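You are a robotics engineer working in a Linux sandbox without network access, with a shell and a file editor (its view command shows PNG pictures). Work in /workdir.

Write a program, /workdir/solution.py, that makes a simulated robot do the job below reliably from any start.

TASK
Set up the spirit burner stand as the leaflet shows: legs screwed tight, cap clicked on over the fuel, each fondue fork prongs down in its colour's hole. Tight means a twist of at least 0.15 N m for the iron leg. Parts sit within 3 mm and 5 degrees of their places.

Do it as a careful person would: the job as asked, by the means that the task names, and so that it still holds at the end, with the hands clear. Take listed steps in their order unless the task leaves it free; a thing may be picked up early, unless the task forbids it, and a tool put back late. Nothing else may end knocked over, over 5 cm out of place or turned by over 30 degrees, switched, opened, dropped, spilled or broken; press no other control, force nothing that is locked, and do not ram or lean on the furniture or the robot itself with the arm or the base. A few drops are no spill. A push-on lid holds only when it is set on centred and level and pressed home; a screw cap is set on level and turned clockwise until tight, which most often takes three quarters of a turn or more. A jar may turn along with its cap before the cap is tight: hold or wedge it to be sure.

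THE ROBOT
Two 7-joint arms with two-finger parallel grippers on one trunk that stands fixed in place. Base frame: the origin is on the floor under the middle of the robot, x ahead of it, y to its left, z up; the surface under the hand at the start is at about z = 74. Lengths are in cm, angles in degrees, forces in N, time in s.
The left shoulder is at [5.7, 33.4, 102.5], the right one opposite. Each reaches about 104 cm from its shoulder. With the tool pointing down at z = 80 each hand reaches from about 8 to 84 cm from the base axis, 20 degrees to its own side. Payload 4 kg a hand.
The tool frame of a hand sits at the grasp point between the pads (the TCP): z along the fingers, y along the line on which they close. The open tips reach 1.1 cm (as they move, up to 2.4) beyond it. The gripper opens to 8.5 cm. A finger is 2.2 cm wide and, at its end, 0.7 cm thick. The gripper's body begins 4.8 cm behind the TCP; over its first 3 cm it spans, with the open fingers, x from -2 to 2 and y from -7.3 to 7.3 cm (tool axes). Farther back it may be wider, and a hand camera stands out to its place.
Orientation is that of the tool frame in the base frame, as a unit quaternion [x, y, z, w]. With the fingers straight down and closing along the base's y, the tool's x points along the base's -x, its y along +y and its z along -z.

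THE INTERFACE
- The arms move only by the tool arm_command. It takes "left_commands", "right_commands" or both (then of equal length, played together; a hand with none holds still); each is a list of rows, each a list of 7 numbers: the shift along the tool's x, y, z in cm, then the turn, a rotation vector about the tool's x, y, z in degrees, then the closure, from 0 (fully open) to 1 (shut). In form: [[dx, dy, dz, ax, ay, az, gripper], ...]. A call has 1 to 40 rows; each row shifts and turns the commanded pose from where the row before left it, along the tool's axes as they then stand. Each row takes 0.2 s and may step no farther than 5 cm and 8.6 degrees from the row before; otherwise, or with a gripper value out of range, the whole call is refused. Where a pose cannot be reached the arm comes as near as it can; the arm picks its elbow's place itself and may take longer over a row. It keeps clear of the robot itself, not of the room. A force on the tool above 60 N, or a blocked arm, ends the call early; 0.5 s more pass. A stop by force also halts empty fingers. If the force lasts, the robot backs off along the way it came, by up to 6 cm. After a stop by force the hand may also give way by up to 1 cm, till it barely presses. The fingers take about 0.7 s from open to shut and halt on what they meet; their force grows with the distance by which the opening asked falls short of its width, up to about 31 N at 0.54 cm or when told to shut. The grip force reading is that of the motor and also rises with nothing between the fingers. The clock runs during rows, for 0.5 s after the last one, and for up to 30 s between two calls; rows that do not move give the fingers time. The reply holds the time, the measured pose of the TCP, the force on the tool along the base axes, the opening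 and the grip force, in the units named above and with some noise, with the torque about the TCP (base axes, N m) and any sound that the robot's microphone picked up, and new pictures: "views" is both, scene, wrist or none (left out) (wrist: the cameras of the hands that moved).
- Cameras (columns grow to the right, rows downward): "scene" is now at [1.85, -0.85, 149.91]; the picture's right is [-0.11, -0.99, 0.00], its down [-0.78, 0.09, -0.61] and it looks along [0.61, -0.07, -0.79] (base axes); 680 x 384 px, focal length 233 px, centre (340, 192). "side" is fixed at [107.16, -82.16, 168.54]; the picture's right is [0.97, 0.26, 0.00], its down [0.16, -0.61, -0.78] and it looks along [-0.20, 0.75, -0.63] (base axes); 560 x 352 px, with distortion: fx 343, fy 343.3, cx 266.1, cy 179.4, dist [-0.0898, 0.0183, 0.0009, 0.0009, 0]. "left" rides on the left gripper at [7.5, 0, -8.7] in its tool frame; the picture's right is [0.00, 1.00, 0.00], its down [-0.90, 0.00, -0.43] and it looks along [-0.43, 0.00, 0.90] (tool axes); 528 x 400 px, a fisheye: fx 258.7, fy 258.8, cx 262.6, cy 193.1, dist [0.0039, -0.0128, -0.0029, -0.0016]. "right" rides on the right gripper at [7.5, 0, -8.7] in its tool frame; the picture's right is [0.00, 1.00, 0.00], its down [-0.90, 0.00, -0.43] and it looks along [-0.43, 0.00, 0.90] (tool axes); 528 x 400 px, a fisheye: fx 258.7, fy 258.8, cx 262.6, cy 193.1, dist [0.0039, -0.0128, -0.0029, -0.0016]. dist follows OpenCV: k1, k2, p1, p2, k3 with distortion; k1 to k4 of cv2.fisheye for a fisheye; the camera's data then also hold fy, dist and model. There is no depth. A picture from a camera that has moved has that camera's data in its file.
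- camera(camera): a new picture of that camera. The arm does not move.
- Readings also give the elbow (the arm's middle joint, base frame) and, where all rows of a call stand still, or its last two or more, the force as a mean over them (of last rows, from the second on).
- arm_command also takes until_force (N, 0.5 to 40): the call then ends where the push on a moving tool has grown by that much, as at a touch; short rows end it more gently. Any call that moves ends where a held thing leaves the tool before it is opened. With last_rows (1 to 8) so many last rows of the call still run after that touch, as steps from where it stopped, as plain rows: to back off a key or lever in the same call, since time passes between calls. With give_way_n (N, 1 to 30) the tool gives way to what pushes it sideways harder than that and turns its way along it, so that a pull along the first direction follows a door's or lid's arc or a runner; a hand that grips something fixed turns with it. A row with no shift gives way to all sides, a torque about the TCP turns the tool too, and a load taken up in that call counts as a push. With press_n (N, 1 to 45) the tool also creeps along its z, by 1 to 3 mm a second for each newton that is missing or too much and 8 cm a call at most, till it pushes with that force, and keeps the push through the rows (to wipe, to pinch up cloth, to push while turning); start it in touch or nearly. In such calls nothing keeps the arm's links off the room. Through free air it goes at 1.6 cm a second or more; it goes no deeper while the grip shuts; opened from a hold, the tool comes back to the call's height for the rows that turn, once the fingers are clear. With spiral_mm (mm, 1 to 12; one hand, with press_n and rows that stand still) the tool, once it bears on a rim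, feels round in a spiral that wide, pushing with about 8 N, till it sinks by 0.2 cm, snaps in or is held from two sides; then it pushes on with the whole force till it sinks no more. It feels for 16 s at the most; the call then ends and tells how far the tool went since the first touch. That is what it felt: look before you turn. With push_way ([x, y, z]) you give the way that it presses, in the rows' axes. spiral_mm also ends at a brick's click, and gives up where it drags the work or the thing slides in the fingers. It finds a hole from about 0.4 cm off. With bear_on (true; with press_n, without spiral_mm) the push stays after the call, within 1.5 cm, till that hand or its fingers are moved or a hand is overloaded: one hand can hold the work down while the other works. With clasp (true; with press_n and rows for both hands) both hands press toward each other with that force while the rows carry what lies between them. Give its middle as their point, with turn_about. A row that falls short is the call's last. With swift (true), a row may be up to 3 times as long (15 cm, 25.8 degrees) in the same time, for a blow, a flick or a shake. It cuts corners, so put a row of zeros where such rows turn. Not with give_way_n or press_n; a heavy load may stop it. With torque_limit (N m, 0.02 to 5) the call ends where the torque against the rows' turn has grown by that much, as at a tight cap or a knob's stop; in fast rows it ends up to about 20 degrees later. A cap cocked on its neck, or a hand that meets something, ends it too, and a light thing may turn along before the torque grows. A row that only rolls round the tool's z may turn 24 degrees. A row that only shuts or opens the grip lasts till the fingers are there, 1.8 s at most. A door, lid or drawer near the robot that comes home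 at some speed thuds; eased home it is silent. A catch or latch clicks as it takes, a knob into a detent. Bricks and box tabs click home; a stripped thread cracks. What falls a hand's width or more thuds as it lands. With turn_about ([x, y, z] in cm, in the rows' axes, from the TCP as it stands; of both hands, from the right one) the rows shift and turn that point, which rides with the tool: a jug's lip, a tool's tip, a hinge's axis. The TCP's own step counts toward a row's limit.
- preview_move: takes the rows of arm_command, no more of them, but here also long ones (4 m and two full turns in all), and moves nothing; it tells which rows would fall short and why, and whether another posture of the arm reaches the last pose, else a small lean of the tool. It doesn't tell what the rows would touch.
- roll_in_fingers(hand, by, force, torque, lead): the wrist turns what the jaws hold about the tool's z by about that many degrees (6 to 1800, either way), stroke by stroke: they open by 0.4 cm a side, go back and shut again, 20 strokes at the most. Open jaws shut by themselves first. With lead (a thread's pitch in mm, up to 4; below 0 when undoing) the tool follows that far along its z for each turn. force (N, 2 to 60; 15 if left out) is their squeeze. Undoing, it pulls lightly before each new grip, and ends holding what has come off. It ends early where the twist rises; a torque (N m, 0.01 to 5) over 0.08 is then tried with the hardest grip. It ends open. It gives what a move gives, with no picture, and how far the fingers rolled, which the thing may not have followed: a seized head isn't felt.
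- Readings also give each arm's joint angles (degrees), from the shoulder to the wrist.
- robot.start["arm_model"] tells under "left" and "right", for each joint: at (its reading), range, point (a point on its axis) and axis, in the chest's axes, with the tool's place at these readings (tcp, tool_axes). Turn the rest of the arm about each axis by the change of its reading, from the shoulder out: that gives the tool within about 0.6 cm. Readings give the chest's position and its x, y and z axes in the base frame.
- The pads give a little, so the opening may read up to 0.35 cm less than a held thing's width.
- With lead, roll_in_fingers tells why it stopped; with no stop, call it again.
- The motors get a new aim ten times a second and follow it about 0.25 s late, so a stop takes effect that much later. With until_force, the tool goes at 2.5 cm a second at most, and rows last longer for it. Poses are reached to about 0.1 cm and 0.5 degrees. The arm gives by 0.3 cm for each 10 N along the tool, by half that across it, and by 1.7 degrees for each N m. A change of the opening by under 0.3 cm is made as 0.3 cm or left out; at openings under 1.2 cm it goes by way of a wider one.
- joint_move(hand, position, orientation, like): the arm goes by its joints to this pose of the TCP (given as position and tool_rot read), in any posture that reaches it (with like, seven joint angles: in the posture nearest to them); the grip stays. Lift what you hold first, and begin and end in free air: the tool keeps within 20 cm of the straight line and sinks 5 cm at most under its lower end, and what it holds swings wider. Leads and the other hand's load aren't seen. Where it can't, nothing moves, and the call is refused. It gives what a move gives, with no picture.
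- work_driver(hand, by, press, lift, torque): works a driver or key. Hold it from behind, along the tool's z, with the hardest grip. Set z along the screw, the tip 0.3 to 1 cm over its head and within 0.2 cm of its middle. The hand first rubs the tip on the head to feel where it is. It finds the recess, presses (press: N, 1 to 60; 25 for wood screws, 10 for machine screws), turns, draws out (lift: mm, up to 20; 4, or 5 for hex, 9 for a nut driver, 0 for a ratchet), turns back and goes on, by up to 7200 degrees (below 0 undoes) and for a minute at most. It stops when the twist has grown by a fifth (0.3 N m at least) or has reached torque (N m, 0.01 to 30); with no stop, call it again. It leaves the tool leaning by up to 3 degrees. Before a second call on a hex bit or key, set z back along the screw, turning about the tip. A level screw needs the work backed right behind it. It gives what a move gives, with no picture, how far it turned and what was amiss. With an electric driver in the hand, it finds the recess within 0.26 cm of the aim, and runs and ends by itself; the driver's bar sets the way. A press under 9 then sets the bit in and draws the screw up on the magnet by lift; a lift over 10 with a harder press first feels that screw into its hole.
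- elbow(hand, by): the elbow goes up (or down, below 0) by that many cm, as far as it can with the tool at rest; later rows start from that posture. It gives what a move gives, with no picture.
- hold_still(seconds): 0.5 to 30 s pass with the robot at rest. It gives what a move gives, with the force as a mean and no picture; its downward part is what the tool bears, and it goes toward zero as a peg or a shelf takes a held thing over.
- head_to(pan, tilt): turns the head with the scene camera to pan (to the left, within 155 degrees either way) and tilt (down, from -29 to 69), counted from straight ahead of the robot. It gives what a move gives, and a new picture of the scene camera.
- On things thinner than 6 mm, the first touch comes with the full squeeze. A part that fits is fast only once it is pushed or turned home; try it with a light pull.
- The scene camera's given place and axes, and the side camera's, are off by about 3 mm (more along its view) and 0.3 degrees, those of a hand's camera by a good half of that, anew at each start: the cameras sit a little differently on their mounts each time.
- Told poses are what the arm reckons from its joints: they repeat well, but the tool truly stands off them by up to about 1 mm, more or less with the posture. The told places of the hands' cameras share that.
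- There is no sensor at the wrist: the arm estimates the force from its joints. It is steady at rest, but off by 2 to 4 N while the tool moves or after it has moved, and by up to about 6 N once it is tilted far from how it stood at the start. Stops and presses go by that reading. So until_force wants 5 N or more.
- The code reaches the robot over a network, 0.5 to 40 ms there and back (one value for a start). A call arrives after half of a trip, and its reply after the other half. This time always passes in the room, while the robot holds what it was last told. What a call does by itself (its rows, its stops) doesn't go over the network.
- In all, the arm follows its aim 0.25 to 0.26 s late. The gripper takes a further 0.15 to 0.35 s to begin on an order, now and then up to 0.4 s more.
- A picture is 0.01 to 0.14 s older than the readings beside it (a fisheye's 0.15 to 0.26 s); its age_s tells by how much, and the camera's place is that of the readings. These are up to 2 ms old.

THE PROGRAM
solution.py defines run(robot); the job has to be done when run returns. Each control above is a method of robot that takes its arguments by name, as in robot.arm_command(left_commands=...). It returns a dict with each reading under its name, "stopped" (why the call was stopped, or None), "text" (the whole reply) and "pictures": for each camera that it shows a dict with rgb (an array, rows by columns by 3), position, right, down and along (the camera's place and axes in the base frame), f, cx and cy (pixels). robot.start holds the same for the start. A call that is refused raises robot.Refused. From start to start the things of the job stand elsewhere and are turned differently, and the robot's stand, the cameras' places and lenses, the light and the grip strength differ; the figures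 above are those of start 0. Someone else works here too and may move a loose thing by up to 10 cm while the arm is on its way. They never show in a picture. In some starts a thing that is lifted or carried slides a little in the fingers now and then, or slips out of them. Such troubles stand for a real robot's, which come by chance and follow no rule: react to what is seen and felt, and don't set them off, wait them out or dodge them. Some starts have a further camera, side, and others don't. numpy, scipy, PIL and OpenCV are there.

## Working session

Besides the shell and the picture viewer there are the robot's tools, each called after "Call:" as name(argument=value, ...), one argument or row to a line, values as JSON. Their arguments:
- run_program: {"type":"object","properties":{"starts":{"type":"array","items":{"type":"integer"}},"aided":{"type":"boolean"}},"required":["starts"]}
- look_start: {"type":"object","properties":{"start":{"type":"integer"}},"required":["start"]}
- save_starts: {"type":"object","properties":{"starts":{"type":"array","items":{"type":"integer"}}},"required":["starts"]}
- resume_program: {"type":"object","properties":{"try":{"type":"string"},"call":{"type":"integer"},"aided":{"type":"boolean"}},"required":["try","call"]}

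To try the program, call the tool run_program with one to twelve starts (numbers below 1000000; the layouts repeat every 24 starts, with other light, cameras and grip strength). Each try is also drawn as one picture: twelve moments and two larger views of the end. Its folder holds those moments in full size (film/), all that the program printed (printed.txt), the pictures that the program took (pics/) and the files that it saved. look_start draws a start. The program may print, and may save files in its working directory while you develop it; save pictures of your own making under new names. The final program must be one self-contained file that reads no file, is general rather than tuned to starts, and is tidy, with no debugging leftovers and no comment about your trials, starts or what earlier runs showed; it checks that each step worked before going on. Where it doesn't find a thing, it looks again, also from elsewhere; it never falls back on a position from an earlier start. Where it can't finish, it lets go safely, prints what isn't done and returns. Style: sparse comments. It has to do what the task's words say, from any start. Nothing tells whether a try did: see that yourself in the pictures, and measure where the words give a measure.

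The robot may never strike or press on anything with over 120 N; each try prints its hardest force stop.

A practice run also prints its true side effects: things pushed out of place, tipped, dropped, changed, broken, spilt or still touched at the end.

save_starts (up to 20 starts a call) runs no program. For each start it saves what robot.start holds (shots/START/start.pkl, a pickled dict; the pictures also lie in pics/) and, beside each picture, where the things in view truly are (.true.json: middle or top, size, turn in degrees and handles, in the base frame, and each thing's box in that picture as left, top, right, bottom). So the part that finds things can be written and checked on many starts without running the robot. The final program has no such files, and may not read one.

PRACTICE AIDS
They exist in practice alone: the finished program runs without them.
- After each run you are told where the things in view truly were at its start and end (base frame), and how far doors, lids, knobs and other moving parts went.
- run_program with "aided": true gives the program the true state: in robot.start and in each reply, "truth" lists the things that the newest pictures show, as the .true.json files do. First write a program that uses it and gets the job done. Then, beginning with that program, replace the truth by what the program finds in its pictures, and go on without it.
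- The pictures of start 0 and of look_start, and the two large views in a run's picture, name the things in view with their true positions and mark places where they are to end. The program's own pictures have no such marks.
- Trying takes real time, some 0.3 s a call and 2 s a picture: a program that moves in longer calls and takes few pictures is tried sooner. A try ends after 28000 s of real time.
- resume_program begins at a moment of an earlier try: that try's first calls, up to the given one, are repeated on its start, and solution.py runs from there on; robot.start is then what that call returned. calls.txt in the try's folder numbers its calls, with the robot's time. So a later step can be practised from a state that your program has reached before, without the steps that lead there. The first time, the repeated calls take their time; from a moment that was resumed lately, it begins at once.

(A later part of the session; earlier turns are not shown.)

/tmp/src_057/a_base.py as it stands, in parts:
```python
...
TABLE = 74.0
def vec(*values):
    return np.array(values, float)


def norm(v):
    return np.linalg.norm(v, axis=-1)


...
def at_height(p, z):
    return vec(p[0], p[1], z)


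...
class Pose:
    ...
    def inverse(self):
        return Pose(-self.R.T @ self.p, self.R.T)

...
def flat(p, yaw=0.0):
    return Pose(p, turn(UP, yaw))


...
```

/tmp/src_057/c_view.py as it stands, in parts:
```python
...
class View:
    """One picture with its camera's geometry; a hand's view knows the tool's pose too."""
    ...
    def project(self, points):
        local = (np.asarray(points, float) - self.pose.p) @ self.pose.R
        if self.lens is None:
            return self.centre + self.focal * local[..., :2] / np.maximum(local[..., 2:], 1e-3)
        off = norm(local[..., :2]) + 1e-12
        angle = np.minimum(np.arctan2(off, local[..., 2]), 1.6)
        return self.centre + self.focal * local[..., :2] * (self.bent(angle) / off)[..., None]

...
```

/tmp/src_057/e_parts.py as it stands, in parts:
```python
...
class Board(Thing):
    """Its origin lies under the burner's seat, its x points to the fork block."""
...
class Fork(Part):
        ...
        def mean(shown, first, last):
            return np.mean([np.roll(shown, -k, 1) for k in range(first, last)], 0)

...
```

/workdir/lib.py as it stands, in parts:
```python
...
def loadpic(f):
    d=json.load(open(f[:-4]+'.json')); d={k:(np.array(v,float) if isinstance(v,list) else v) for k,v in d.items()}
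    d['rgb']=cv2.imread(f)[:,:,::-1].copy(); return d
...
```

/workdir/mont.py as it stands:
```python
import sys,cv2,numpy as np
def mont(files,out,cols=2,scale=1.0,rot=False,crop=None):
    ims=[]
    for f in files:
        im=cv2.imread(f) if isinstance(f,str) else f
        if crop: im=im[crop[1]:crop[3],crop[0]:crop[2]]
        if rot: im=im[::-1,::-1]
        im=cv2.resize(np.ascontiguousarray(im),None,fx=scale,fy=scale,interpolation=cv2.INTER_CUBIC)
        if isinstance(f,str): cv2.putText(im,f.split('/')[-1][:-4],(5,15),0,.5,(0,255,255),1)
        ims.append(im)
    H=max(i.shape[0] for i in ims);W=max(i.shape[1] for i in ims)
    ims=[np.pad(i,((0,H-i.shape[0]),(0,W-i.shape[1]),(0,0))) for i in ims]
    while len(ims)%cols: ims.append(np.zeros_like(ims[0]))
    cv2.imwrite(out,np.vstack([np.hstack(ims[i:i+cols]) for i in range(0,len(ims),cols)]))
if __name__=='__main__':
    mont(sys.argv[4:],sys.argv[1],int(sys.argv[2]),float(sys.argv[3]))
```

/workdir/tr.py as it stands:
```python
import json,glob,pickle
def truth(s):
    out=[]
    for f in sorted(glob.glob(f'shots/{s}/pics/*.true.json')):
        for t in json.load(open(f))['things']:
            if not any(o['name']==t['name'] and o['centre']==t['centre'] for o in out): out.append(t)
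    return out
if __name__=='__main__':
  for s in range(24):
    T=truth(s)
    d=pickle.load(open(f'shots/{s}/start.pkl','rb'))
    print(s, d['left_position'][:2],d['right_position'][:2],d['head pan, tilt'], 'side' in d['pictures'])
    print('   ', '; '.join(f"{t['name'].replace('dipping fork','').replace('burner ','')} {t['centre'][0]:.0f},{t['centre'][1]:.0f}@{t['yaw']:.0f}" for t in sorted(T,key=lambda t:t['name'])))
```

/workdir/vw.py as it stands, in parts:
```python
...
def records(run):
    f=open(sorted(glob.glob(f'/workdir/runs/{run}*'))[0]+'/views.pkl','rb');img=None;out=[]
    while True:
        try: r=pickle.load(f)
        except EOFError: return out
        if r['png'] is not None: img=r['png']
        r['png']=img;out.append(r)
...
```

Call:
run_program(
  starts=[224,225,226,227,228,229,230,231,232,233,234,235],
)

```text
start 224: the program ran to its end; ended at 1471 s after 790 calls; force stops 0; side effects: none; picture: runs/058_start224/film.png
truly, at the start (base frame, cm): fondue board middle [49.3, 4.6, 77.5], turned -2.0 degrees; burner cup middle [72.5, 7.6, 75.2], turned -149.0 degrees; fuel tin middle [75.3, -11.8, 75.4], turned 151.0 degrees; pot ring middle [48.9, 36.0, 74.7], turned 78.0 degrees; small caquelon middle [79.9, 48.9, 77.4], turned 63.0 degrees; red dipping fork middle [55.7, -15.1, 76.1], turned -83.0 degrees; yellow dipping fork middle [56.2, -19.3, 76.1], turned -83.0 degrees; green dipping fork middle [56.7, -23.4, 76.1], turned -83.0 degrees; blue dipping fork middle [57.2, -27.6, 76.1], turned -83.0 degrees; iron leg middle [73.6, 25.6, 75.3], turned 108.0 degrees; iron leg middle [39.7, 20.4, 75.3], turned 154.0 degrees; iron leg middle [74.1, 15.9, 75.3], turned -7.0 degrees; burner cap middle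 [78.1, -31.2, 75.1], turned -49.0 degrees; fork rest middle [54.5, -21.6, 75.0], turned -83.0 degrees
truly, at the end (base frame, cm): fondue board middle [49.1, 4.9, 77.5], turned -3.0 degrees; burner cup middle [45.3, 5.1, 77.2], turned 178.0 degrees; fuel tin middle [45.3, 5.1, 77.8], turned -111.0 degrees; pot ring middle [45.3, 5.1, 85.3], turned 116.0 degrees; small caquelon middle [42.9, 2.6, 88.9], turned -135.0 degrees; red dipping fork middle [60.0, -1.5, 87.0], turned 116.0 degrees; yellow dipping fork middle [59.9, 1.6, 87.0], turned 26.0 degrees; green dipping fork middle [59.6, 5.7, 87.0], turned -34.0 degrees; blue dipping fork middle [60.4, 9.6, 87.0], turned 26.0 degrees; iron leg middle [45.7, 11.5, 80.7], turned 78.0 degrees; iron leg middle [39.6, 2.3, 80.7], turned 135.0 degrees; iron leg middle [50.7, 1.6, 80.7], turned 52.0 degrees; burner cap middle [45.3, 5.1, 78.5], turned 68.0 degrees

start 225: the program ran to its end; ended at 1704 s after 943 calls; force stops 0; side effects: none; picture: runs/058_start225/film.png
truly, at the start (base frame, cm): fondue board middle [59.8, -1.0, 77.5], turned 19.0 degrees; burner cup middle [48.2, 22.4, 75.2], turned -25.0 degrees; fuel tin middle [34.2, 25.0, 75.4], turned -77.0 degrees; pot ring middle [74.5, -37.3, 74.7], turned 173.0 degrees; small caquelon middle [47.4, -41.5, 77.4], turned 92.0 degrees; red dipping fork middle [67.4, 18.1, 76.1], turned 87.0 degrees; yellow dipping fork middle [67.6, 22.3, 76.1], turned 87.0 degrees; green dipping fork middle [67.9, 26.5, 76.1], turned 87.0 degrees; blue dipping fork middle [68.1, 30.7, 76.1], turned 87.0 degrees; iron leg middle [84.4, 0.0, 75.3], turned 58.0 degrees; iron leg middle [62.4, -33.8, 75.3], turned 97.0 degrees; iron leg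 middle [63.2, -19.6, 75.3], turned 159.0 degrees; burner cap middle [58.1, 38.5, 75.1], turned -177.0 degrees; leaflet middle [31.6, -5.8, 87.3], turned 91.0 degrees; fork rest middle [69.8, 24.3, 75.0], turned 87.0 degrees
truly, at the end (base frame, cm): fondue board middle [59.7, -0.9, 77.5], turned 19.0 degrees; burner cup middle [56.1, -2.1, 77.2], turned -33.0 degrees; fuel tin middle [56.1, -2.1, 77.8], turned -102.0 degrees; pot ring middle [56.1, -2.1, 85.3], turned 139.0 degrees; small caquelon middle [54.8, -5.3, 88.9], turned -111.0 degrees; red dipping fork middle [72.4, -2.7, 87.0], turned 124.0 degrees; yellow dipping fork middle [71.1, 0.7, 87.0], turned 93.0 degrees; green dipping fork middle [69.8, 4.3, 87.0], turned 79.0 degrees; blue dipping fork middle [68.6, 8.2, 87.0], turned 94.0 degrees; iron leg middle [62.4, -3.4, 80.7], turned 61.0 degrees; iron leg middle [51.9, -6.9, 80.7], turned -66.0 degrees; iron leg middle [54.1, 3.9, 80.7], turned -66.0 degrees; burner cap middle [56.1, -2.1, 78.5], turned 141.0 degrees
294 s: the leg 1 is not where it was
770 s: the leg 3 has moved

start 226: the program ran to its end; ended at 1535 s after 818 calls; force stops 0; side effects: none; picture: runs/058_start226/film.png
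truly, at the start (base frame, cm): fondue board middle [50.3, 3.4, 77.5], turned -115.0 degrees; burner cup middle [71.7, -27.7, 75.2], turned 24.0 degrees; fuel tin middle [79.3, -23.2, 75.4], turned -153.0 degrees; pot ring middle [57.6, 47.6, 74.7], turned -6.0 degrees; small caquelon middle [80.9, 42.4, 77.4], turned 85.0 degrees; red dipping fork middle [54.0, -17.5, 76.1], turned -85.0 degrees; yellow dipping fork middle [54.4, -21.7, 76.1], turned -85.0 degrees; green dipping fork middle [54.8, -25.9, 76.1], turned -85.0 degrees; blue dipping fork middle [55.2, -30.0, 76.1], turned -85.0 degrees; iron leg middle [72.7, 5.6, 75.3], turned 52.0 degrees; iron leg middle [52.0, 34.0, 75.3], turned 179.0 degrees; iron leg middle [71.9, 21.2, 75.3], turned -99.0 degrees; burner cap middle [62.2, -42.3, 75.1], turned -132.0 degrees; fork rest middle [52.6, -23.9, 75.0], turned -85.0 degrees
truly, at the end (base frame, cm): fondue board middle [50.2, 3.2, 77.5], turned -116.0 degrees; burner cup middle [51.8, 6.6, 77.2], turned 65.0 degrees; fuel tin middle [52.0, 6.6, 77.8], turned -71.0 degrees; pot ring middle [51.9, 6.6, 85.3], turned 5.0 degrees; small caquelon middle [50.4, 9.8, 88.9], turned 114.0 degrees; red dipping fork middle [40.5, -3.6, 87.0], turned 124.0 degrees; yellow dipping fork middle [44.2, -5.1, 87.0], turned 139.0 degrees; green dipping fork middle [46.9, -7.7, 87.0], turned -55.0 degrees; blue dipping fork middle [50.6, -9.5, 87.0], turned -41.0 degrees; iron leg middle [51.3, 13.0, 80.7], turned -55.0 degrees; iron leg middle [46.5, 3.0, 80.7], turned 155.0 degrees; iron leg middle [57.6, 3.8, 80.7], turned -56.0 degrees; burner cap middle [51.8, 6.6, 78.5], turned -87.0 degrees
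629 s: the leg 2 has slid too far to be screwed in

start 227: the program ran to its end; ended at 1440 s after 790 calls; force stops 0; side effects: none; picture: runs/058_start227/film.png
truly, at the start (base frame, cm): fondue board middle [52.0, 9.5, 77.5], turned 162.0 degrees; burner cup middle [84.1, -13.0, 75.2], turned -133.0 degrees; fuel tin middle [49.1, -28.7, 75.4], turned -110.0 degrees; pot ring middle [47.5, 41.4, 74.7], turned -53.0 degrees; small caquelon middle [80.3, 59.3, 77.4], turned 114.0 degrees; red dipping fork middle [66.2, -7.6, 76.1], turned -90.0 degrees; yellow dipping fork middle [66.1, -11.8, 76.1], turned -90.0 degrees; green dipping fork middle [66.1, -16.0, 76.1], turned -90.0 degrees; blue dipping fork middle [66.1, -20.2, 76.1], turned -90.0 degrees; iron leg middle [66.3, 40.7, 75.3], turned 81.0 degrees; iron leg middle [76.4, 24.2, 75.3], turned -157.0 degrees; iron leg middle [82.8, 40.9, 75.3], turned 155.0 degrees; burner cap middle [68.0, -33.1, 75.1], turned -137.0 degrees; fork rest middle [64.1, -13.8, 75.0], turned -90.0 degrees
truly, at the end (base frame, cm): fondue board middle [52.0, 9.6, 77.5], turned 162.0 degrees; burner cup middle [55.6, 8.4, 77.2], turned -137.0 degrees; fuel tin middle [55.5, 8.4, 77.8], turned -83.0 degrees; pot ring middle [55.6, 8.4, 85.3], turned 42.0 degrees; small caquelon middle [58.7, 10.3, 88.9], turned 33.0 degrees; red dipping fork middle [44.1, 19.0, 87.0], turned 133.0 degrees; yellow dipping fork middle [42.9, 15.3, 87.0], turned 132.0 degrees; green dipping fork middle [41.6, 11.5, 87.0], turned 133.0 degrees; blue dipping fork middle [40.4, 7.6, 87.0], turned 133.0 degrees; iron leg middle [53.6, 2.3, 80.7], turned 88.0 degrees; iron leg middle [51.3, 13.2, 80.7], turned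 157.0 degrees; iron leg middle [61.8, 9.7, 80.7], turned 90.0 degrees; burner cap middle [55.6, 8.4, 78.5], turned -95.0 degrees
774 s: the leg 3 has moved

start 228: the program ran to its end; ended at 1818 s after 996 calls; force stops 0; side effects: none; picture: runs/058_start228/film.png
truly, at the start (base frame, cm): fondue board middle [61.3, 0.4, 77.5], turned 173.0 degrees; burner cup middle [48.8, 16.7, 75.2], turned -164.0 degrees; fuel tin middle [49.0, 25.7, 75.4], turned 101.0 degrees; pot ring middle [64.5, -40.6, 74.7], turned 89.0 degrees; small caquelon middle [37.7, -41.1, 77.4], turned 103.0 degrees; red dipping fork middle [70.6, 21.6, 76.1], turned 84.0 degrees; yellow dipping fork middle [71.1, 25.8, 76.1], turned 84.0 degrees; green dipping fork middle [71.6, 29.9, 76.1], turned 84.0 degrees; blue dipping fork middle [72.0, 34.1, 76.1], turned 84.0 degrees; iron leg middle [89.7, -21.3, 75.3], turned -4.0 degrees; iron leg middle [72.9, -20.7, 75.3], turned 138.0 degrees; iron leg middle [54.8, -17.5, 75.3], turned -105.0 degrees; burner cap middle [37.9, 24.9, 75.1], turned -122.0 degrees; leaflet middle [31.1, -4.5, 87.3], turned 90.0 degrees; fork rest middle [73.3, 27.6, 75.0], turned 84.0 degrees
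truly, at the end (base frame, cm): fondue board middle [57.4, 1.5, 77.5], turned 172.0 degrees; burner cup middle [61.1, 0.9, 77.2], turned -171.0 degrees; fuel tin middle [61.2, 1.0, 77.8], turned 93.0 degrees; pot ring middle [61.1, 1.0, 85.3], turned 172.0 degrees; small caquelon middle [63.6, 3.5, 88.9], turned 42.0 degrees; red dipping fork middle [47.1, 8.3, 87.0], turned -38.0 degrees; yellow dipping fork middle [47.1, 5.5, 87.0], turned 173.0 degrees; green dipping fork middle [46.7, 1.4, 87.0], turned 142.0 degrees; blue dipping fork middle [46.4, -2.7, 87.0], turned 128.0 degrees; iron leg middle [56.0, 4.9, 80.7], turned -73.0 degrees; iron leg middle [67.0, 3.4, 80.7], turned -33.0 degrees; iron leg middle [60.2, -5.4, 80.7], turned -75.0 degrees; burner cap middle [61.1, 0.9, 78.5], turned -147.0 degrees
771 s: the leg 3 slipped out of the fingers
820 s: the leg 3 slipped out of the fingers
1707 s: the blue fork slipped out of the fingers

start 229: the program ran to its end; ended at 1855 s after 1041 calls; force stops 0; side effects: none; picture: runs/058_start229/film.png
truly, at the start (base frame, cm): fondue board middle [62.5, -0.9, 77.5], turned 87.0 degrees; burner cup middle [41.2, 29.8, 75.2], turned 167.0 degrees; fuel tin middle [75.5, 40.8, 75.4], turned -117.0 degrees; pot ring middle [79.4, -40.5, 74.7], turned -67.0 degrees; small caquelon middle [41.5, -39.5, 77.4], turned 84.0 degrees; red dipping fork middle [68.3, 17.7, 76.1], turned 89.0 degrees; yellow dipping fork middle [68.4, 21.9, 76.1], turned 89.0 degrees; green dipping fork middle [68.4, 26.1, 76.1], turned 89.0 degrees; blue dipping fork middle [68.5, 30.3, 76.1], turned 89.0 degrees; iron leg middle [85.6, -4.8, 75.3], turned -52.0 degrees; iron leg middle [75.2, -24.1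, 75.3], turned -134.0 degrees; iron leg middle [56.9, -24.0, 75.3], turned -12.0 degrees; burner cap middle [46.2, -2.2, 75.1], turned -125.0 degrees; fork rest middle [70.4, 24.0, 75.0], turned 89.0 degrees; leaflet middle [31.1, -4.5, 87.3], turned 90.0 degrees
truly, at the end (base frame, cm): fondue board middle [61.8, -0.9, 77.5], turned 85.0 degrees; burner cup middle [61.5, -4.7, 77.2], turned 149.0 degrees; fuel tin middle [61.5, -4.7, 77.8], turned -165.0 degrees; pot ring middle [61.4, -4.6, 85.3], turned -35.0 degrees; small caquelon middle [63.9, -7.2, 88.9], turned -45.0 degrees; red dipping fork middle [69.0, 8.6, 87.0], turned 10.0 degrees; yellow dipping fork middle [65.5, 9.8, 87.0], turned 115.0 degrees; green dipping fork middle [61.5, 10.2, 87.0], turned 114.0 degrees; blue dipping fork middle [57.4, 10.6, 87.0], turned 114.0 degrees; iron leg middle [55.1, -4.0, 80.7], turned -53.0 degrees; iron leg middle [65.2, 0.6, 80.7], turned -72.0 degrees; iron leg middle [64.1, -10.4, 80.7], turned -93.0 degrees; burner cap middle [61.5, -4.7, 78.5], turned -149.0 degrees
427 s: the leg does not get tight
460 s: the leg 1 has moved

start 230: the program ran to its end; ended at 1487 s after 811 calls; force stops 0; side effects: none; picture: runs/058_start230/film.png
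truly, at the start (base frame, cm): fondue board middle [52.4, 1.9, 77.5], turned -82.0 degrees; burner cup middle [74.9, -7.6, 75.2], turned -117.0 degrees; fuel tin middle [71.6, -20.1, 75.4], turned -73.0 degrees; pot ring middle [47.4, 36.9, 74.7], turned -154.0 degrees; small caquelon middle [83.0, 41.2, 77.4], turned -87.0 degrees; red dipping fork middle [55.6, -18.4, 76.1], turned -99.0 degrees; yellow dipping fork middle [55.0, -22.6, 76.1], turned -99.0 degrees; green dipping fork middle [54.3, -26.7, 76.1], turned -99.0 degrees; blue dipping fork middle [53.7, -30.9, 76.1], turned -99.0 degrees; iron leg middle [39.2, 21.9, 75.3], turned -29.0 degrees; iron leg middle [67.9, 13.9, 75.3], turned -102.0 degrees; iron leg middle [70.5, 3.4, 75.3], turned 25.0 degrees; burner cap middle [79.6, -33.4, 75.1], turned -138.0 degrees; fork rest middle [52.7, -24.3, 75.0], turned -99.0 degrees
truly, at the end (base frame, cm): fondue board middle [52.3, 2.0, 77.5], turned -82.0 degrees; burner cup middle [51.8, 5.7, 77.2], turned -44.0 degrees; fuel tin middle [51.6, 5.7, 77.8], turned -48.0 degrees; pot ring middle [51.9, 5.7, 85.3], turned -82.0 degrees; small caquelon middle [48.9, 7.5, 88.9], turned 148.0 degrees; red dipping fork middle [46.8, -9.2, 86.9], turned 75.0 degrees; yellow dipping fork middle [51.2, -9.5, 87.0], turned -37.0 degrees; green dipping fork middle [55.5, -8.9, 87.0], turned -22.0 degrees; blue dipping fork middle [59.7, -8.4, 87.0], turned -8.0 degrees; iron leg middle [47.9, 10.8, 80.7], turned 57.0 degrees; iron leg middle [58.2, 6.5, 80.7], turned -88.0 degrees; iron leg middle [49.4, -0.2, 80.7], turned 65.0 degrees; burner cap middle [51.8, 5.7, 78.5], turned -41.0 degrees

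start 231: the program ran to its end; ended at 1344 s after 717 calls; force stops 0; side effects: none; picture: runs/058_start231/film.png
truly, at the start (base frame, cm): fondue board middle [45.9, 2.6, 77.5], turned -60.0 degrees; burner cup middle [66.1, -11.6, 75.2], turned -178.0 degrees; fuel tin middle [74.9, -32.2, 75.4], turned -68.0 degrees; pot ring middle [48.4, 41.8, 74.7], turned 84.0 degrees; small caquelon middle [77.1, 43.2, 77.4], turned -70.0 degrees; red dipping fork middle [60.6, -19.5, 76.1], turned -98.0 degrees; yellow dipping fork middle [60.0, -23.6, 76.1], turned -98.0 degrees; green dipping fork middle [59.3, -27.8, 76.1], turned -98.0 degrees; blue dipping fork middle [58.7, -31.9, 76.1], turned -98.0 degrees; iron leg middle [79.1, 21.6, 75.3], turned 84.0 degrees; iron leg middle [38.8, 25.7, 75.3], turned -100.0 degrees; iron leg middle [49.1, 26.2, 75.3], turned 164.0 degrees; burner cap middle [53.4, -40.4, 75.1], turned 176.0 degrees; fork rest middle [57.7, -25.4, 75.0], turned -98.0 degrees
truly, at the end (base frame, cm): fondue board middle [45.9, 2.6, 77.5], turned -60.0 degrees; burner cup middle [44.1, 5.9, 77.2], turned -149.0 degrees; fuel tin middle [44.2, 5.9, 77.8], turned -10.0 degrees; pot ring middle [44.1, 5.9, 85.3], turned 60.0 degrees; small caquelon middle [40.4, 6.6, 88.9], turned 170.0 degrees; red dipping fork middle [46.7, -9.7, 87.0], turned 90.0 degrees; yellow dipping fork middle [49.1, -8.3, 87.0], turned -30.0 degrees; green dipping fork middle [52.6, -6.2, 87.0], turned -30.0 degrees; blue dipping fork middle [56.4, -4.3, 87.0], turned -15.0 degrees; iron leg middle [44.0, -0.5, 80.7], turned 78.0 degrees; iron leg middle [49.6, 9.1, 80.7], turned -158.0 degrees; iron leg middle [38.5, 9.1, 80.7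], turned 152.0 degrees; burner cap middle [44.1, 5.9, 78.5], turned -144.0 degrees

start 232: the program ran to its end; ended at 1420 s after 753 calls; force stops 0; side effects: none; picture: runs/058_start232/film.png
truly, at the start (base frame, cm): fondue board middle [53.1, 0.7, 77.5], turned 97.0 degrees; burner cup middle [70.5, -10.2, 75.2], turned -39.0 degrees; fuel tin middle [83.6, -29.1, 75.4], turned -75.0 degrees; pot ring middle [45.7, 43.9, 74.7], turned 41.0 degrees; small caquelon middle [80.5, 40.0, 77.4], turned 173.0 degrees; red dipping fork middle [58.8, -19.0, 76.1], turned -86.0 degrees; yellow dipping fork middle [59.1, -23.2, 76.1], turned -86.0 degrees; green dipping fork middle [59.4, -27.4, 76.1], turned -86.0 degrees; blue dipping fork middle [59.6, -31.5, 76.1], turned -86.0 degrees; iron leg middle [57.0, 21.2, 75.3], turned 59.0 degrees; iron leg middle [71.3, 5.6, 75.3], turned 168.0 degrees; iron leg middle [39.0, 22.0, 75.3], turned 129.0 degrees; burner cap middle [77.9, -42.5, 75.1], turned 26.0 degrees; fork rest middle [57.2, -25.4, 75.0], turned -86.0 degrees
truly, at the end (base frame, cm): fondue board middle [53.1, 0.7, 77.5], turned 97.0 degrees; burner cup middle [53.7, -3.0, 77.2], turned -18.0 degrees; fuel tin middle [53.7, -3.0, 77.8], turned 36.0 degrees; pot ring middle [53.6, -3.1, 85.3], turned -143.0 degrees; small caquelon middle [56.4, -5.1, 88.9], turned -34.0 degrees; red dipping fork middle [58.3, 12.4, 87.0], turned 127.0 degrees; yellow dipping fork middle [54.4, 12.0, 87.0], turned 127.0 degrees; green dipping fork middle [50.4, 11.5, 87.0], turned 127.0 degrees; blue dipping fork middle [46.4, 11.0, 87.0], turned 127.0 degrees; iron leg middle [57.4, -8.2, 80.7], turned 72.0 degrees; iron leg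 middle [47.2, -3.8, 80.7], turned 49.0 degrees; burner cap middle [53.7, -3.0, 78.5], turned 120.0 degrees

start 233: the program ran to its end; ended at 1695 s after 962 calls; force stops 0; side effects: none; picture: runs/058_start233/film.png
truly, at the start (base frame, cm): fondue board middle [64.5, -9.2, 77.5], turned 90.0 degrees; burner cup middle [52.2, 36.8, 75.2], turned -118.0 degrees; fuel tin middle [70.1, 33.5, 75.4], turned 107.0 degrees; pot ring middle [65.3, -33.2, 74.7], turned -177.0 degrees; small caquelon middle [48.9, -40.1, 77.4], turned -90.0 degrees; red dipping fork middle [69.0, 12.9, 76.1], turned 87.0 degrees; yellow dipping fork middle [69.2, 17.1, 76.1], turned 87.0 degrees; green dipping fork middle [69.4, 21.3, 76.1], turned 87.0 degrees; blue dipping fork middle [69.6, 25.5, 76.1], turned 87.0 degrees; iron leg middle [81.3, 3.4, 75.3], turned 74.0 degrees; iron leg middle [83.3, -26.5, 75.3], turned -59.0 degrees; iron leg middle [50.0, -12.6, 75.3], turned 78.0 degrees; burner cap middle [29.6, 22.8, 75.1], turned -19.0 degrees; leaflet middle [35.7, -3.9, 87.3], turned 87.0 degrees; fork rest middle [71.3, 19.1, 75.0], turned 87.0 degrees
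truly, at the end (base frame, cm): fondue board middle [64.4, -9.2, 77.5], turned 90.0 degrees; burner cup middle [64.4, -13.0, 77.2], turned 106.0 degrees; fuel tin middle [64.4, -13.1, 77.8], turned 122.0 degrees; pot ring middle [64.5, -13.0, 85.3], turned -151.0 degrees; small caquelon middle [67.1, -15.2, 88.9], turned -40.0 degrees; red dipping fork middle [70.8, 0.8, 87.0], turned 14.0 degrees; yellow dipping fork middle [67.0, 1.8, 87.0], turned 120.0 degrees; green dipping fork middle [63.0, 1.8, 87.0], turned 120.0 degrees; blue dipping fork middle [58.5, 1.1, 87.0], turned 0.0 degrees; iron leg middle [58.0, -13.0, 80.7], turned 86.0 degrees; iron leg middle [67.7, -7.5, 80.7], turned 39.0 degrees; iron leg middle [67.6, -18.5, 80.7], turned 83.0 degrees; burner cap middle [64.4, -13.0, 78.5], turned -16.0 degrees

start 234: the program ran to its end; ended at 1584 s after 908 calls; force stops 0; side effects: none; picture: runs/058_start234/film.png
truly, at the start (base frame, cm): fondue board middle [53.8, -2.4, 77.5], turned 128.0 degrees; burner cup middle [74.8, -45.2, 75.2], turned -95.0 degrees; fuel tin middle [87.6, -35.7, 75.4], turned -123.0 degrees; pot ring middle [57.3, 39.5, 74.7], turned 27.0 degrees; small caquelon middle [83.0, 40.4, 77.4], turned -19.0 degrees; red dipping fork middle [65.8, -23.1, 76.1], turned -89.0 degrees; yellow dipping fork middle [65.9, -27.3, 76.1], turned -89.0 degrees; green dipping fork middle [66.0, -31.5, 76.1], turned -89.0 degrees; blue dipping fork middle [66.0, -35.7, 76.1], turned -89.0 degrees; iron leg middle [76.3, 17.4, 75.3], turned 109.0 degrees; iron leg middle [61.0, 18.9, 75.3], turned -168.0 degrees; iron leg middle [76.8, -4.0, 75.3], turned 35.0 degrees; burner cap middle [63.3, -43.5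, 75.1], turned 65.0 degrees; fork rest middle [63.9, -29.4, 75.0], turned -89.0 degrees
truly, at the end (base frame, cm): fondue board middle [53.9, -2.4, 77.5], turned 128.0 degrees; burner cup middle [56.2, -5.3, 77.2], turned -56.0 degrees; fuel tin middle [56.2, -5.3, 77.8], turned -72.0 degrees; pot ring middle [56.1, -5.5, 85.3], turned -112.0 degrees; small caquelon middle [59.7, -5.6, 88.9], turned -2.0 degrees; red dipping fork middle [51.7, 9.2, 87.0], turned -23.0 degrees; yellow dipping fork middle [49.5, 7.4, 87.0], turned 98.0 degrees; green dipping fork middle [46.1, 5.6, 87.0], turned 157.0 degrees; blue dipping fork middle [42.4, 2.9, 87.0], turned -172.0 degrees; iron leg middle [51.1, -9.3, 80.7], turned 73.0 degrees; iron leg middle [62.1, -7.8, 80.7], turned -114.0 degrees; iron leg middle [55.3, 1.0, 80.7], turned 75.0 degrees; burner cap middle [56.2, -5.3, 78.5], turned 106.0 degrees
536 s: the leg 2 slipped out of the fingers

start 235: the program ran to its end; ended at 1636 s after 898 calls; force stops 0; side effects: none; picture: runs/058_start235/film.png
truly, at the start (base frame, cm): fondue board middle [61.6, -3.4, 77.5], turned 39.0 degrees; burner cup middle [48.4, 19.5, 75.2], turned -145.0 degrees; fuel tin middle [48.0, 30.4, 75.4], turned 8.0 degrees; pot ring middle [76.7, -44.7, 74.7], turned -46.0 degrees; small caquelon middle [50.1, -41.7, 77.4], turned 81.0 degrees; red dipping fork middle [67.3, 21.4, 76.1], turned 78.0 degrees; yellow dipping fork middle [68.2, 25.5, 76.1], turned 78.0 degrees; green dipping fork middle [69.0, 29.6, 76.1], turned 78.0 degrees; blue dipping fork middle [69.9, 33.7, 76.1], turned 78.0 degrees; iron leg middle [84.1, -10.3, 75.3], turned 33.0 degrees; iron leg middle [69.6, -25.3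, 75.3], turned -44.0 degrees; iron leg middle [51.3, -23.6, 78.7], turned 77.0 degrees; burner cap middle [38.4, 26.8, 75.1], turned -165.0 degrees; leaflet middle [33.2, -3.6, 87.3], turned 91.0 degrees; fork rest middle [70.6, 27.1, 75.0], turned 78.0 degrees
truly, at the end (base frame, cm): fondue board middle [61.4, -3.6, 77.5], turned 38.0 degrees; burner cup middle [58.5, -5.9, 77.2], turned -151.0 degrees; fuel tin middle [58.4, -5.8, 77.8], turned -11.0 degrees; pot ring middle [58.5, -5.9, 85.3], turned 38.0 degrees; small caquelon middle [58.4, -9.4, 88.9], turned -92.0 degrees; red dipping fork middle [73.7, -2.3, 87.0], turned 8.0 degrees; yellow dipping fork middle [71.2, 0.9, 87.0], turned 9.0 degrees; green dipping fork middle [68.7, 4.0, 87.0], turned 9.0 degrees; blue dipping fork middle [66.3, 7.3, 87.0], turned 8.0 degrees; iron leg middle [54.5, -0.8, 80.7], turned -55.0 degrees; iron leg middle [56.0, -11.8, 80.7], turned -88.0 degrees; iron leg middle [64.8, -5.0, 80.7], turned 89.0 degrees; burner cap middle [58.5, -5.9, 78.5], turned 174.0 degrees
```

```bash
cd /workdir && python - <<'E'
from lib import *
print(Board.holes)
def lean(b,yaw,mids):
    B=flat(at_height(vec(*b,0),TABLE),yaw)
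    for c,m in zip(('red','yellow','green','blue'),mids):
        print(c,(B.inverse()@vec(*m,87)-Board.holes[c])[:2],end='; ')
    print()
lean((52.3,2.0),-82,[(46.8,-9.2),(51.2,-9.5),(55.5,-8.9),(59.7,-8.4)])
lean((45.9,2.6),-60,[(46.7,-9.7),(49.1,-8.3),(52.6,-6.2),(56.4,-4.3)])
lean((53.1,0.7),97,[(58.3,12.4),(54.4,12.0),(50.4,11.5),(46.4,11.0)])
E
grep -n "roll_in" runs/058_start229/calls.txt | head -20; ls runs/058_start232/pics | tail -12; ls runs/058_start230/pics | grep png | tail -8
```

```text
{'red': array([14.5 , -6.  ,  7.05]), 'yellow': array([14.5 , -2.  ,  7.05]), 'green': array([14.5 ,  2.  ,  7.05]), 'blue': array([14.5 ,  6.  ,  7.05])}
red [-4.174 -1.005]; yellow [-3.265 -0.69 ]; green [-3.261 -0.348]; blue [-3.171 -0.119]; 
red [-3.448  0.543]; yellow [-3.46  -0.679]; green [-3.529 -0.598]; blue [-3.274 -0.357]; 
red [-3.521 -0.587]; yellow [-3.443 -0.667]; green [-3.451 -0.636]; blue [-3.46  -0.605]; 
299:299 419.3 s roll_in_fingers
300:300 421.4 s roll_in_fingers
301:301 423.4 s roll_in_fingers
302:302 425.4 s roll_in_fingers
303:303 427.4 s roll_in_fingers
435:435 680.0 s roll_in_fingers
436:436 747.0 s roll_in_fingers
517:517 909.8 s roll_in_fingers
518:518 962.1 s roll_in_fingers
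596:596 1118.2 s roll_in_fingers
597:597 1183.4 s roll_in_fingers
769_left.json
769_left.png
777_left.json
777_left.png
783_left.json
783_left.png
786_left.json
786_left.png
803_left.json
803_left.png
806_left.json
806_left.png
809_left.png
812_left.png
820_left.png
828_left.png
831_left.png
848_left.png
852_left.png
856_left.png
```

```bash
cd /workdir && sed -n 278,335p runs/058_start229/calls.txt | awk '{printf "%s %s %s; ", $1,$2,$4}'; echo; ls runs/058_start229/pics | grep png | awk -F_ '$1>275 && $1<345' | tr '\n' ' '; cat mont.py
```

```text
278 374.6 arm_command; 279 375.4 arm_command; 280 376.1 arm_command; 281 376.8 arm_command; 282 378.8 arm_command; 283 380.3 arm_command; 284 381.3 hold_still; 285 381.4 camera; 286 382.9 joint_move; 287 384.0 joint_move; 288 385.0 hold_still; 289 385.0 camera; 290 387.2 arm_command; 291 388.2 hold_still; 292 388.2 camera; 293 389.2 arm_command; 294 389.9 arm_command; 295 390.6 arm_command; 296 391.3 arm_command; 297 392.0 arm_command; 298 393.7 arm_command; 299 419.3 roll_in_fingers; 300 421.4 roll_in_fingers; 301 423.4 roll_in_fingers; 302 425.4 roll_in_fingers; 303 427.4 roll_in_fingers; 304 428.7 arm_command; 305 431.2 arm_command; 306 432.6 joint_move; 307 435.4 joint_move; 308 437.6 joint_move; 309 439.8 joint_move; 310 440.8 head_to; 311 440.8 camera; 312 442.9 arm_command; 313 445.7 joint_move; 314 448.9 joint_move; 315 449.9 hold_still; 316 449.9 camera; 317 453.6 arm_command; 318 455.4 joint_move; 319 456.4 hold_still; 320 456.4 camera; 321 458.8 arm_command; 322 459.8 hold_still; 323 459.8 camera; 324 464.2 arm_command; 325 466.7 arm_command; 326 469.5 joint_move; 327 472.4 joint_move; 328 473.4 head_to; 329 473.4 camera; 330 475.8 arm_command; 331 478.5 joint_move; 332 481.2 joint_move; 333 484.1 joint_move; 334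 485.1 hold_still; 335 485.2 camera; 
278_right.png 286_right.png 292_right.png 303_right.png 308_right.png 311_right.png 314_right.png 323_right.png 327_right.png 330_right.png import sys,cv2,numpy as np
def mont(files,out,cols=2,scale=1.0,rot=False,crop=None):
    ims=[]
    for f in files:
        im=cv2.imread(f) if isinstance(f,str) else f
        if crop: im=im[crop[1]:crop[3],crop[0]:crop[2]]
        if rot: im=im[::-1,::-1]
        im=cv2.resize(np.ascontiguousarray(im),None,fx=scale,fy=scale,interpolation=cv2.INTER_CUBIC)
        if isinstance(f,str): cv2.putText(im,f.split('/')[-1][:-4],(5,15),0,.5,(0,255,255),1)
        ims.append(im)
    H=max(i.shape[0] for i in ims);W=max(i.shape[1] for i in ims)
    ims=[np.pad(i,((0,H-i.shape[0]),(0,W-i.shape[1]),(0,0))) for i in ims]
    while len(ims)%cols: ims.append(np.zeros_like(ims[0]))
    cv2.imwrite(out,np.vstack([np.hstack(ims[i:i+cols]) for i in range(0,len(ims),cols)]))
if __name__=='__main__':
    mont(sys.argv[4:],sys.argv[1],int(sys.argv[2]),float(sys.argv[3]))
```

```bash
cd /workdir && P=runs/058_start229/pics; ls $P | grep png | awk -F_ '$1>325 && $1<440' | tr '\n' ' '; python mont.py v/a.png 4 0.75 $P/286_right.png $P/292_right.png $P/303_right.png $P/308_right.png $P/311_right.png $P/314_right.png $P/323_right.png $P/327_right.png
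```

```text
327_right.png 330_right.png 349_scene.png 350_scene.png 355_right.png 359_right.png 362_right.png 368_scene.png 369_scene.png 375_right.png 378_right.png 381_right.png 390_right.png 394_right.png 404_right.png 413_left.png 416_left.png 419_left.png 427_left.png 433_left.png 
```

View /workdir/v/a.png

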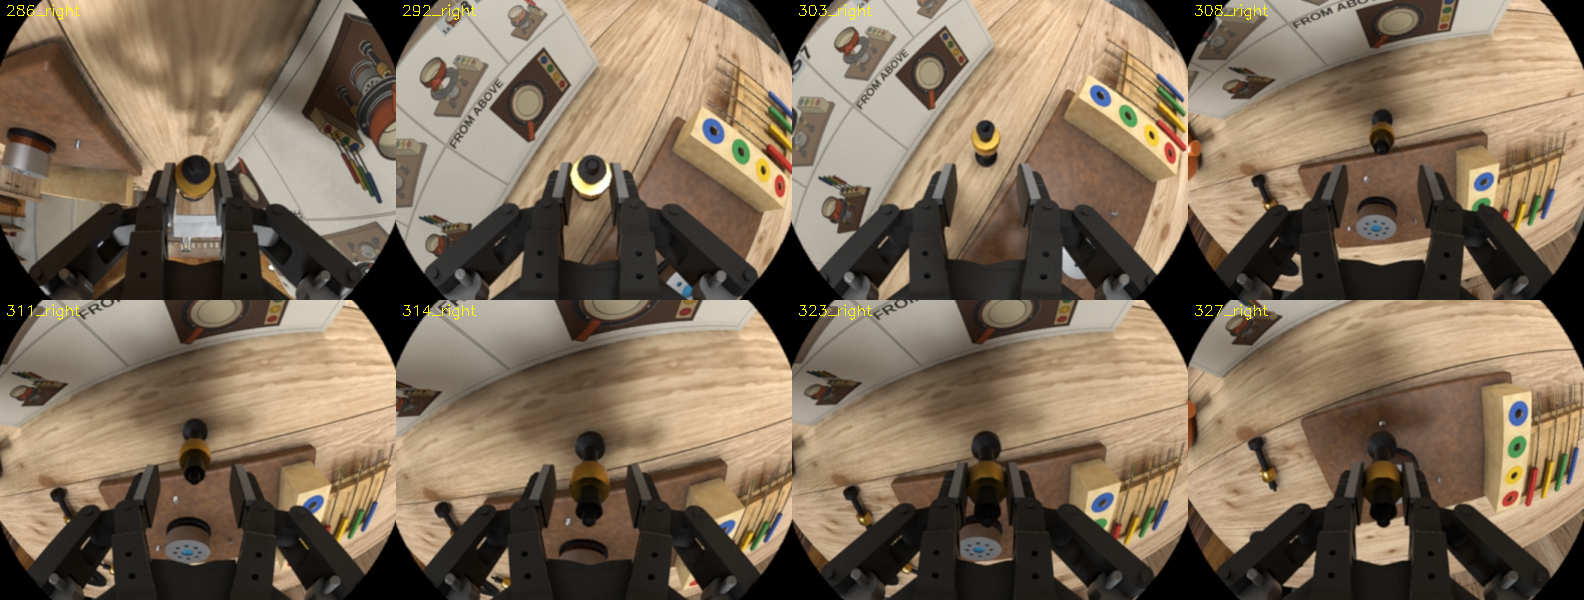

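```bash
cd /workdir && P=runs/058_start229/pics; python mont.py v/a.png 4 0.75 $P/330_right.png $P/355_right.png $P/359_right.png $P/362_right.png $P/375_right.png $P/378_right.png $P/381_right.png $P/390_right.png; cat $P/330_right.json | head -c 600
```

```text
{"position": [48.78, -1.84, 93.69], "right": [0.3175, 0.9482, 0.0154], "down": [0.8543, -0.293, 0.4293], "along": [0.4116, -0.1232, -0.903], "f": 258.7, "cx": 262.6, "cy": 193.1, "fy": 258.8, "dist": [0.0039, -0.0128, -0.0029, -0.0016], "model": "fisheye", "age_s": 0.185}
```

View /workdir/v/a.png

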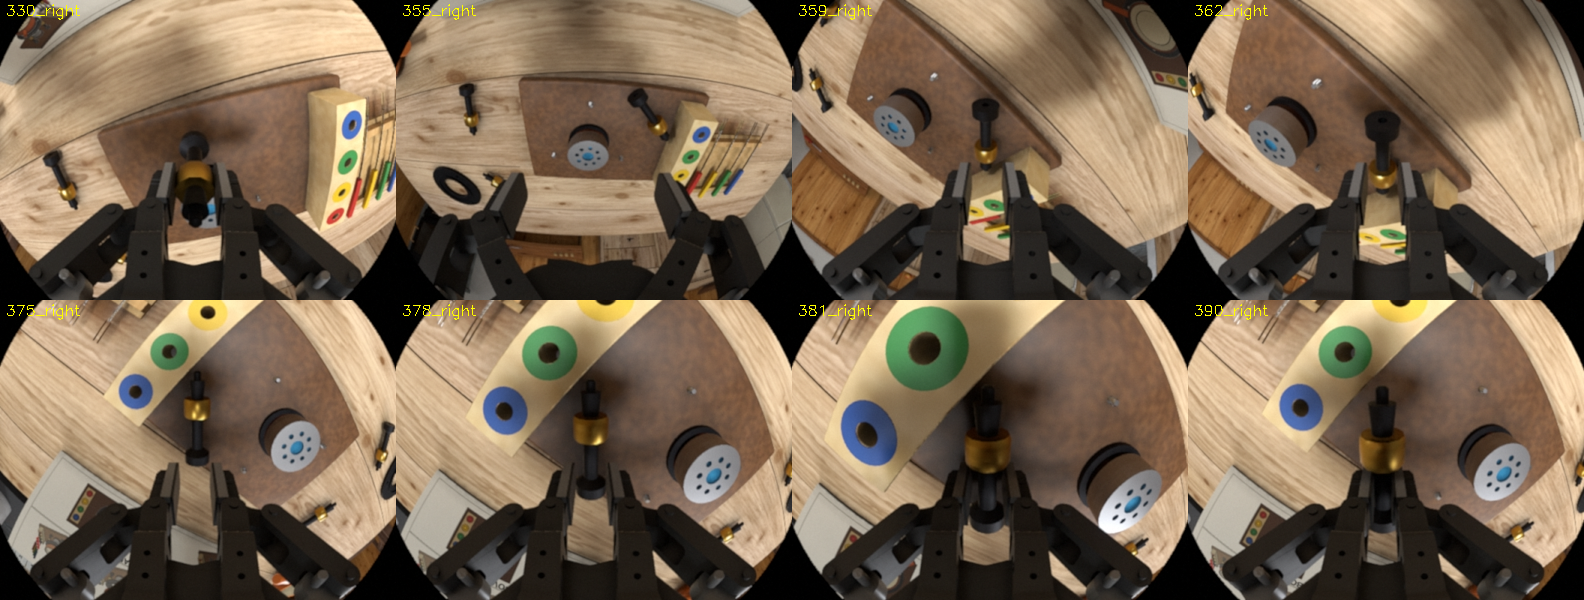

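```bash
cd /workdir && grep -c roll_in runs/058_start232/calls.txt; grep roll_in runs/058_start232/calls.txt | tr '\n' ';'; python - <<'E'
from lib import *
ims=[]
def crop(f,pt,r):
    d=loadpic(f);v=View(d);c=v.project(vec(*pt)[None])[0].astype(int)
    im=np.pad(cv2.imread(f),((200,200),(200,200),(0,0)))[c[1]+200-r:c[1]+200+r,c[0]+200-r:c[0]+200+r]
    im=cv2.resize(im,(400,400),interpolation=cv2.INTER_CUBIC);cv2.putText(im,f[8:16]+f.split('/')[-1],(4,16),0,.5,(0,255,255),1);return im
fs=sorted(glob.glob('runs/058_start232/pics/*t.png'),key=lambda f:int(f.split('/')[-1].split('_')[0]))
n=len(fs)
for f in (fs[int(n*.6)],fs[int(n*.63)],fs[int(n*.66)],fs[-1]): ims.append(crop(f,(54,-1,81),130))
fs=sorted(glob.glob('runs/058_start230/pics/*t.png'),key=lambda f:int(f.split('/')[-1].split('_')[0]))
for f in (fs[-23],fs[-16],fs[-9],fs[-1]): ims.append(crop(f,(50,-9,88),150))
mont(ims,'v/a.png',4)
E
```

```text
6
296 446.8 s roll_in_fingers;297 513.8 s roll_in_fingers;377 682.1 s roll_in_fingers;378 736.1 s roll_in_fingers;457 895.2 s roll_in_fingers;458 963.2 s roll_in_fingers;Traceback (most recent call last):
  File "<stdin>", line 11, in <module>
  File "<stdin>", line 6, in crop
cv2.error: OpenCV(4.12.0) /io/opencv/modules/imgproc/src/resize.cpp:4208: error: (-215:Assertion failed) !ssize.empty() in function 'resize'
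```

View /workdir/v/a.png

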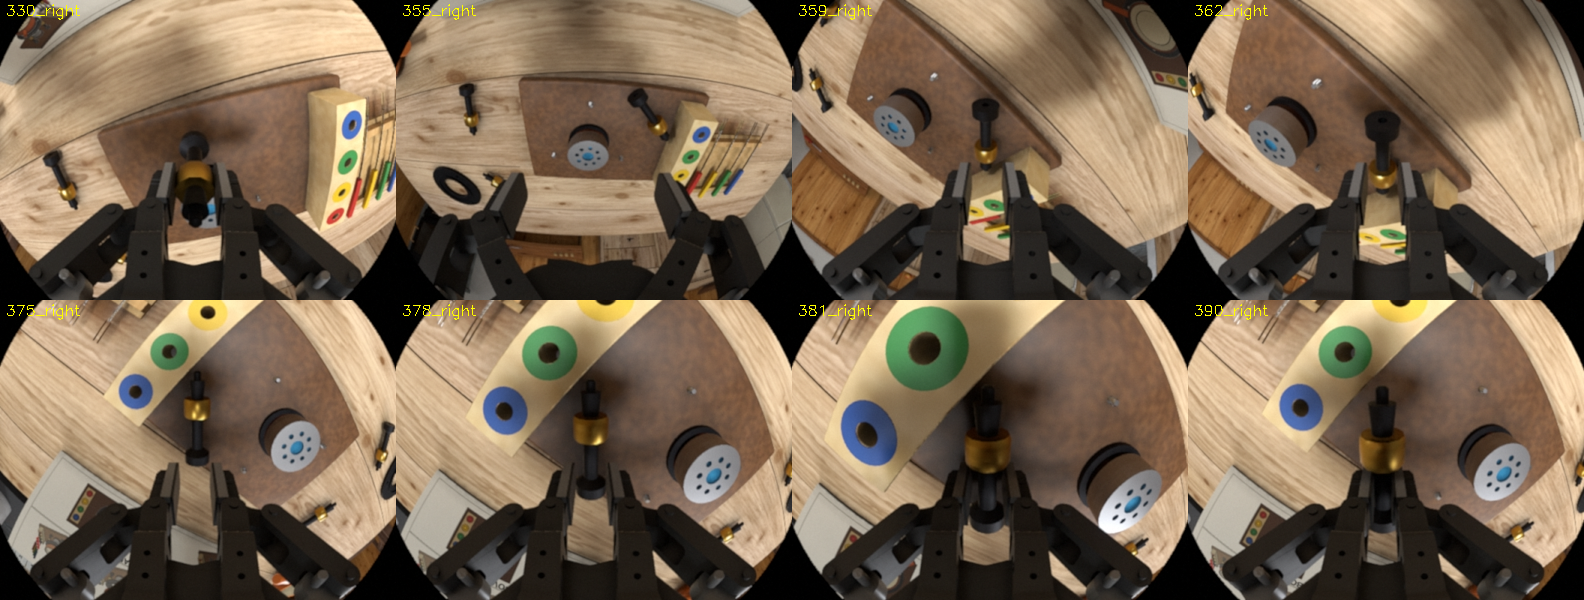

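```bash
cd /workdir && python - <<'E'
from lib import *
def pics(run): return sorted(glob.glob(f'runs/{run}/pics/*t.png'),key=lambda f:int(f.split('/')[-1].split('_')[0]))
fs=pics('058_start232');num=lambda f:int(f.split('/')[-1].split('_')[0])
a=[f for f in fs if 505<num(f)<600]
print([num(f) for f in a])
g=pics('058_start230')
mont([a[1],a[4],a[7],a[9],g[-29],g[-22],g[-8],g[-1]],'v/a.png',4,0.75)
E
```

```text
[511, 521, 524, 527, 535, 540, 543, 554, 564, 567, 570, 578, 585, 588, 599]
```

View /workdir/v/a.png

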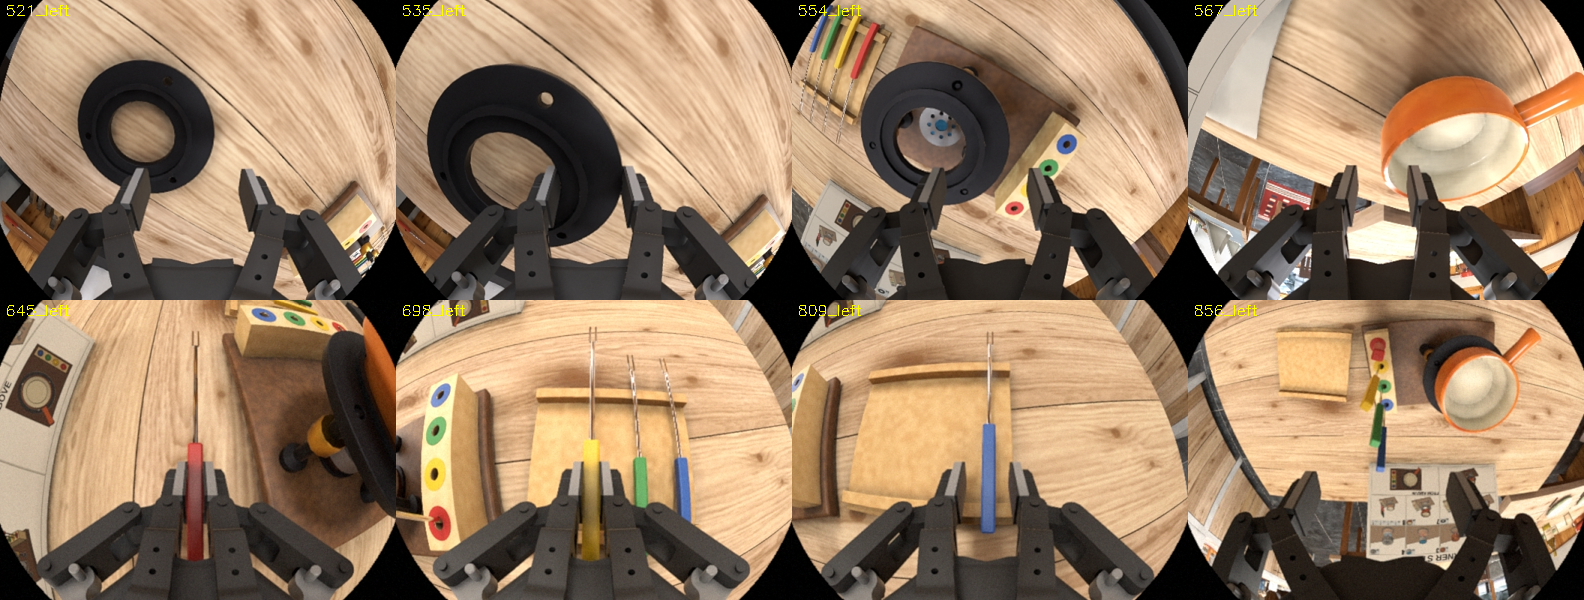

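```bash
cd /workdir && cat t20.py; cat > t100.py <<'E'
from vw import *
rows=[]
for d in sorted(glob.glob('runs/05[3456]_start*')):
    if not os.path.exists(d+'/views.pkl'): continue
    R=records(d[5:])
    T={}
    for r in R[-12:]:
        for t in r['truth'] or []: T[t['name']]=t
    if 'fondue board' not in T: continue
    b=T['fondue board'];B=flat(at_height(vec(*b['centre']),TABLE),b['yaw'] if 'yaw' in b else b['turn'])
    for c in Board.holes:
        t=T.get(c+' dipping fork')
        if t and t['centre'][2]>86:
            off=(B.inverse()@vec(*t['centre'])-Board.holes[c])[:2]+[3.75,0]
            rows.append((t['tilt'],norm(off),t['centre'][2]))
rows=np.array(rows)
for k in np.unique(rows[:,0]):
    m=rows[rows[:,0]==k];print(k,len(m),'off',m[:,1].min().round(2),m[:,1].mean().round(2),m[:,1].max().round(2),'z',np.unique(m[:,2]))
E
python t100.py
```

```text
from vw import *
for d in sorted(glob.glob(f'runs/{sys.argv[1]}_*')):
    R=records(d[5:]+'/../'+d[5:]) if False else None
    f=open(d+'/views.pkl','rb');last={}
    while True:
        try: r=pickle.load(f)
        except EOFError: break
        for t in r['truth'] or []: last[t['name']]=t
    print(d[5:],[(n.split()[0],t['tilt']) for n,t in last.items() if 'dipping' in n or 'caq' in n or 'ring' in n])
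print(last['red dipping fork'])
0.0 1 off 0.21 0.21 0.21 z [87.]
1.0 1 off 0.5 0.5 0.5 z [87.]
2.0 36 off 0.4 0.54 0.68 z [87.]
3.0 81 off 0.47 0.63 0.77 z [87.]
4.0 22 off 0.59 0.72 0.86 z [87.]
5.0 3 off 0.75 0.79 0.85 z [87.]
7.0 1 off 1.07 1.07 1.07 z [86.9]
```

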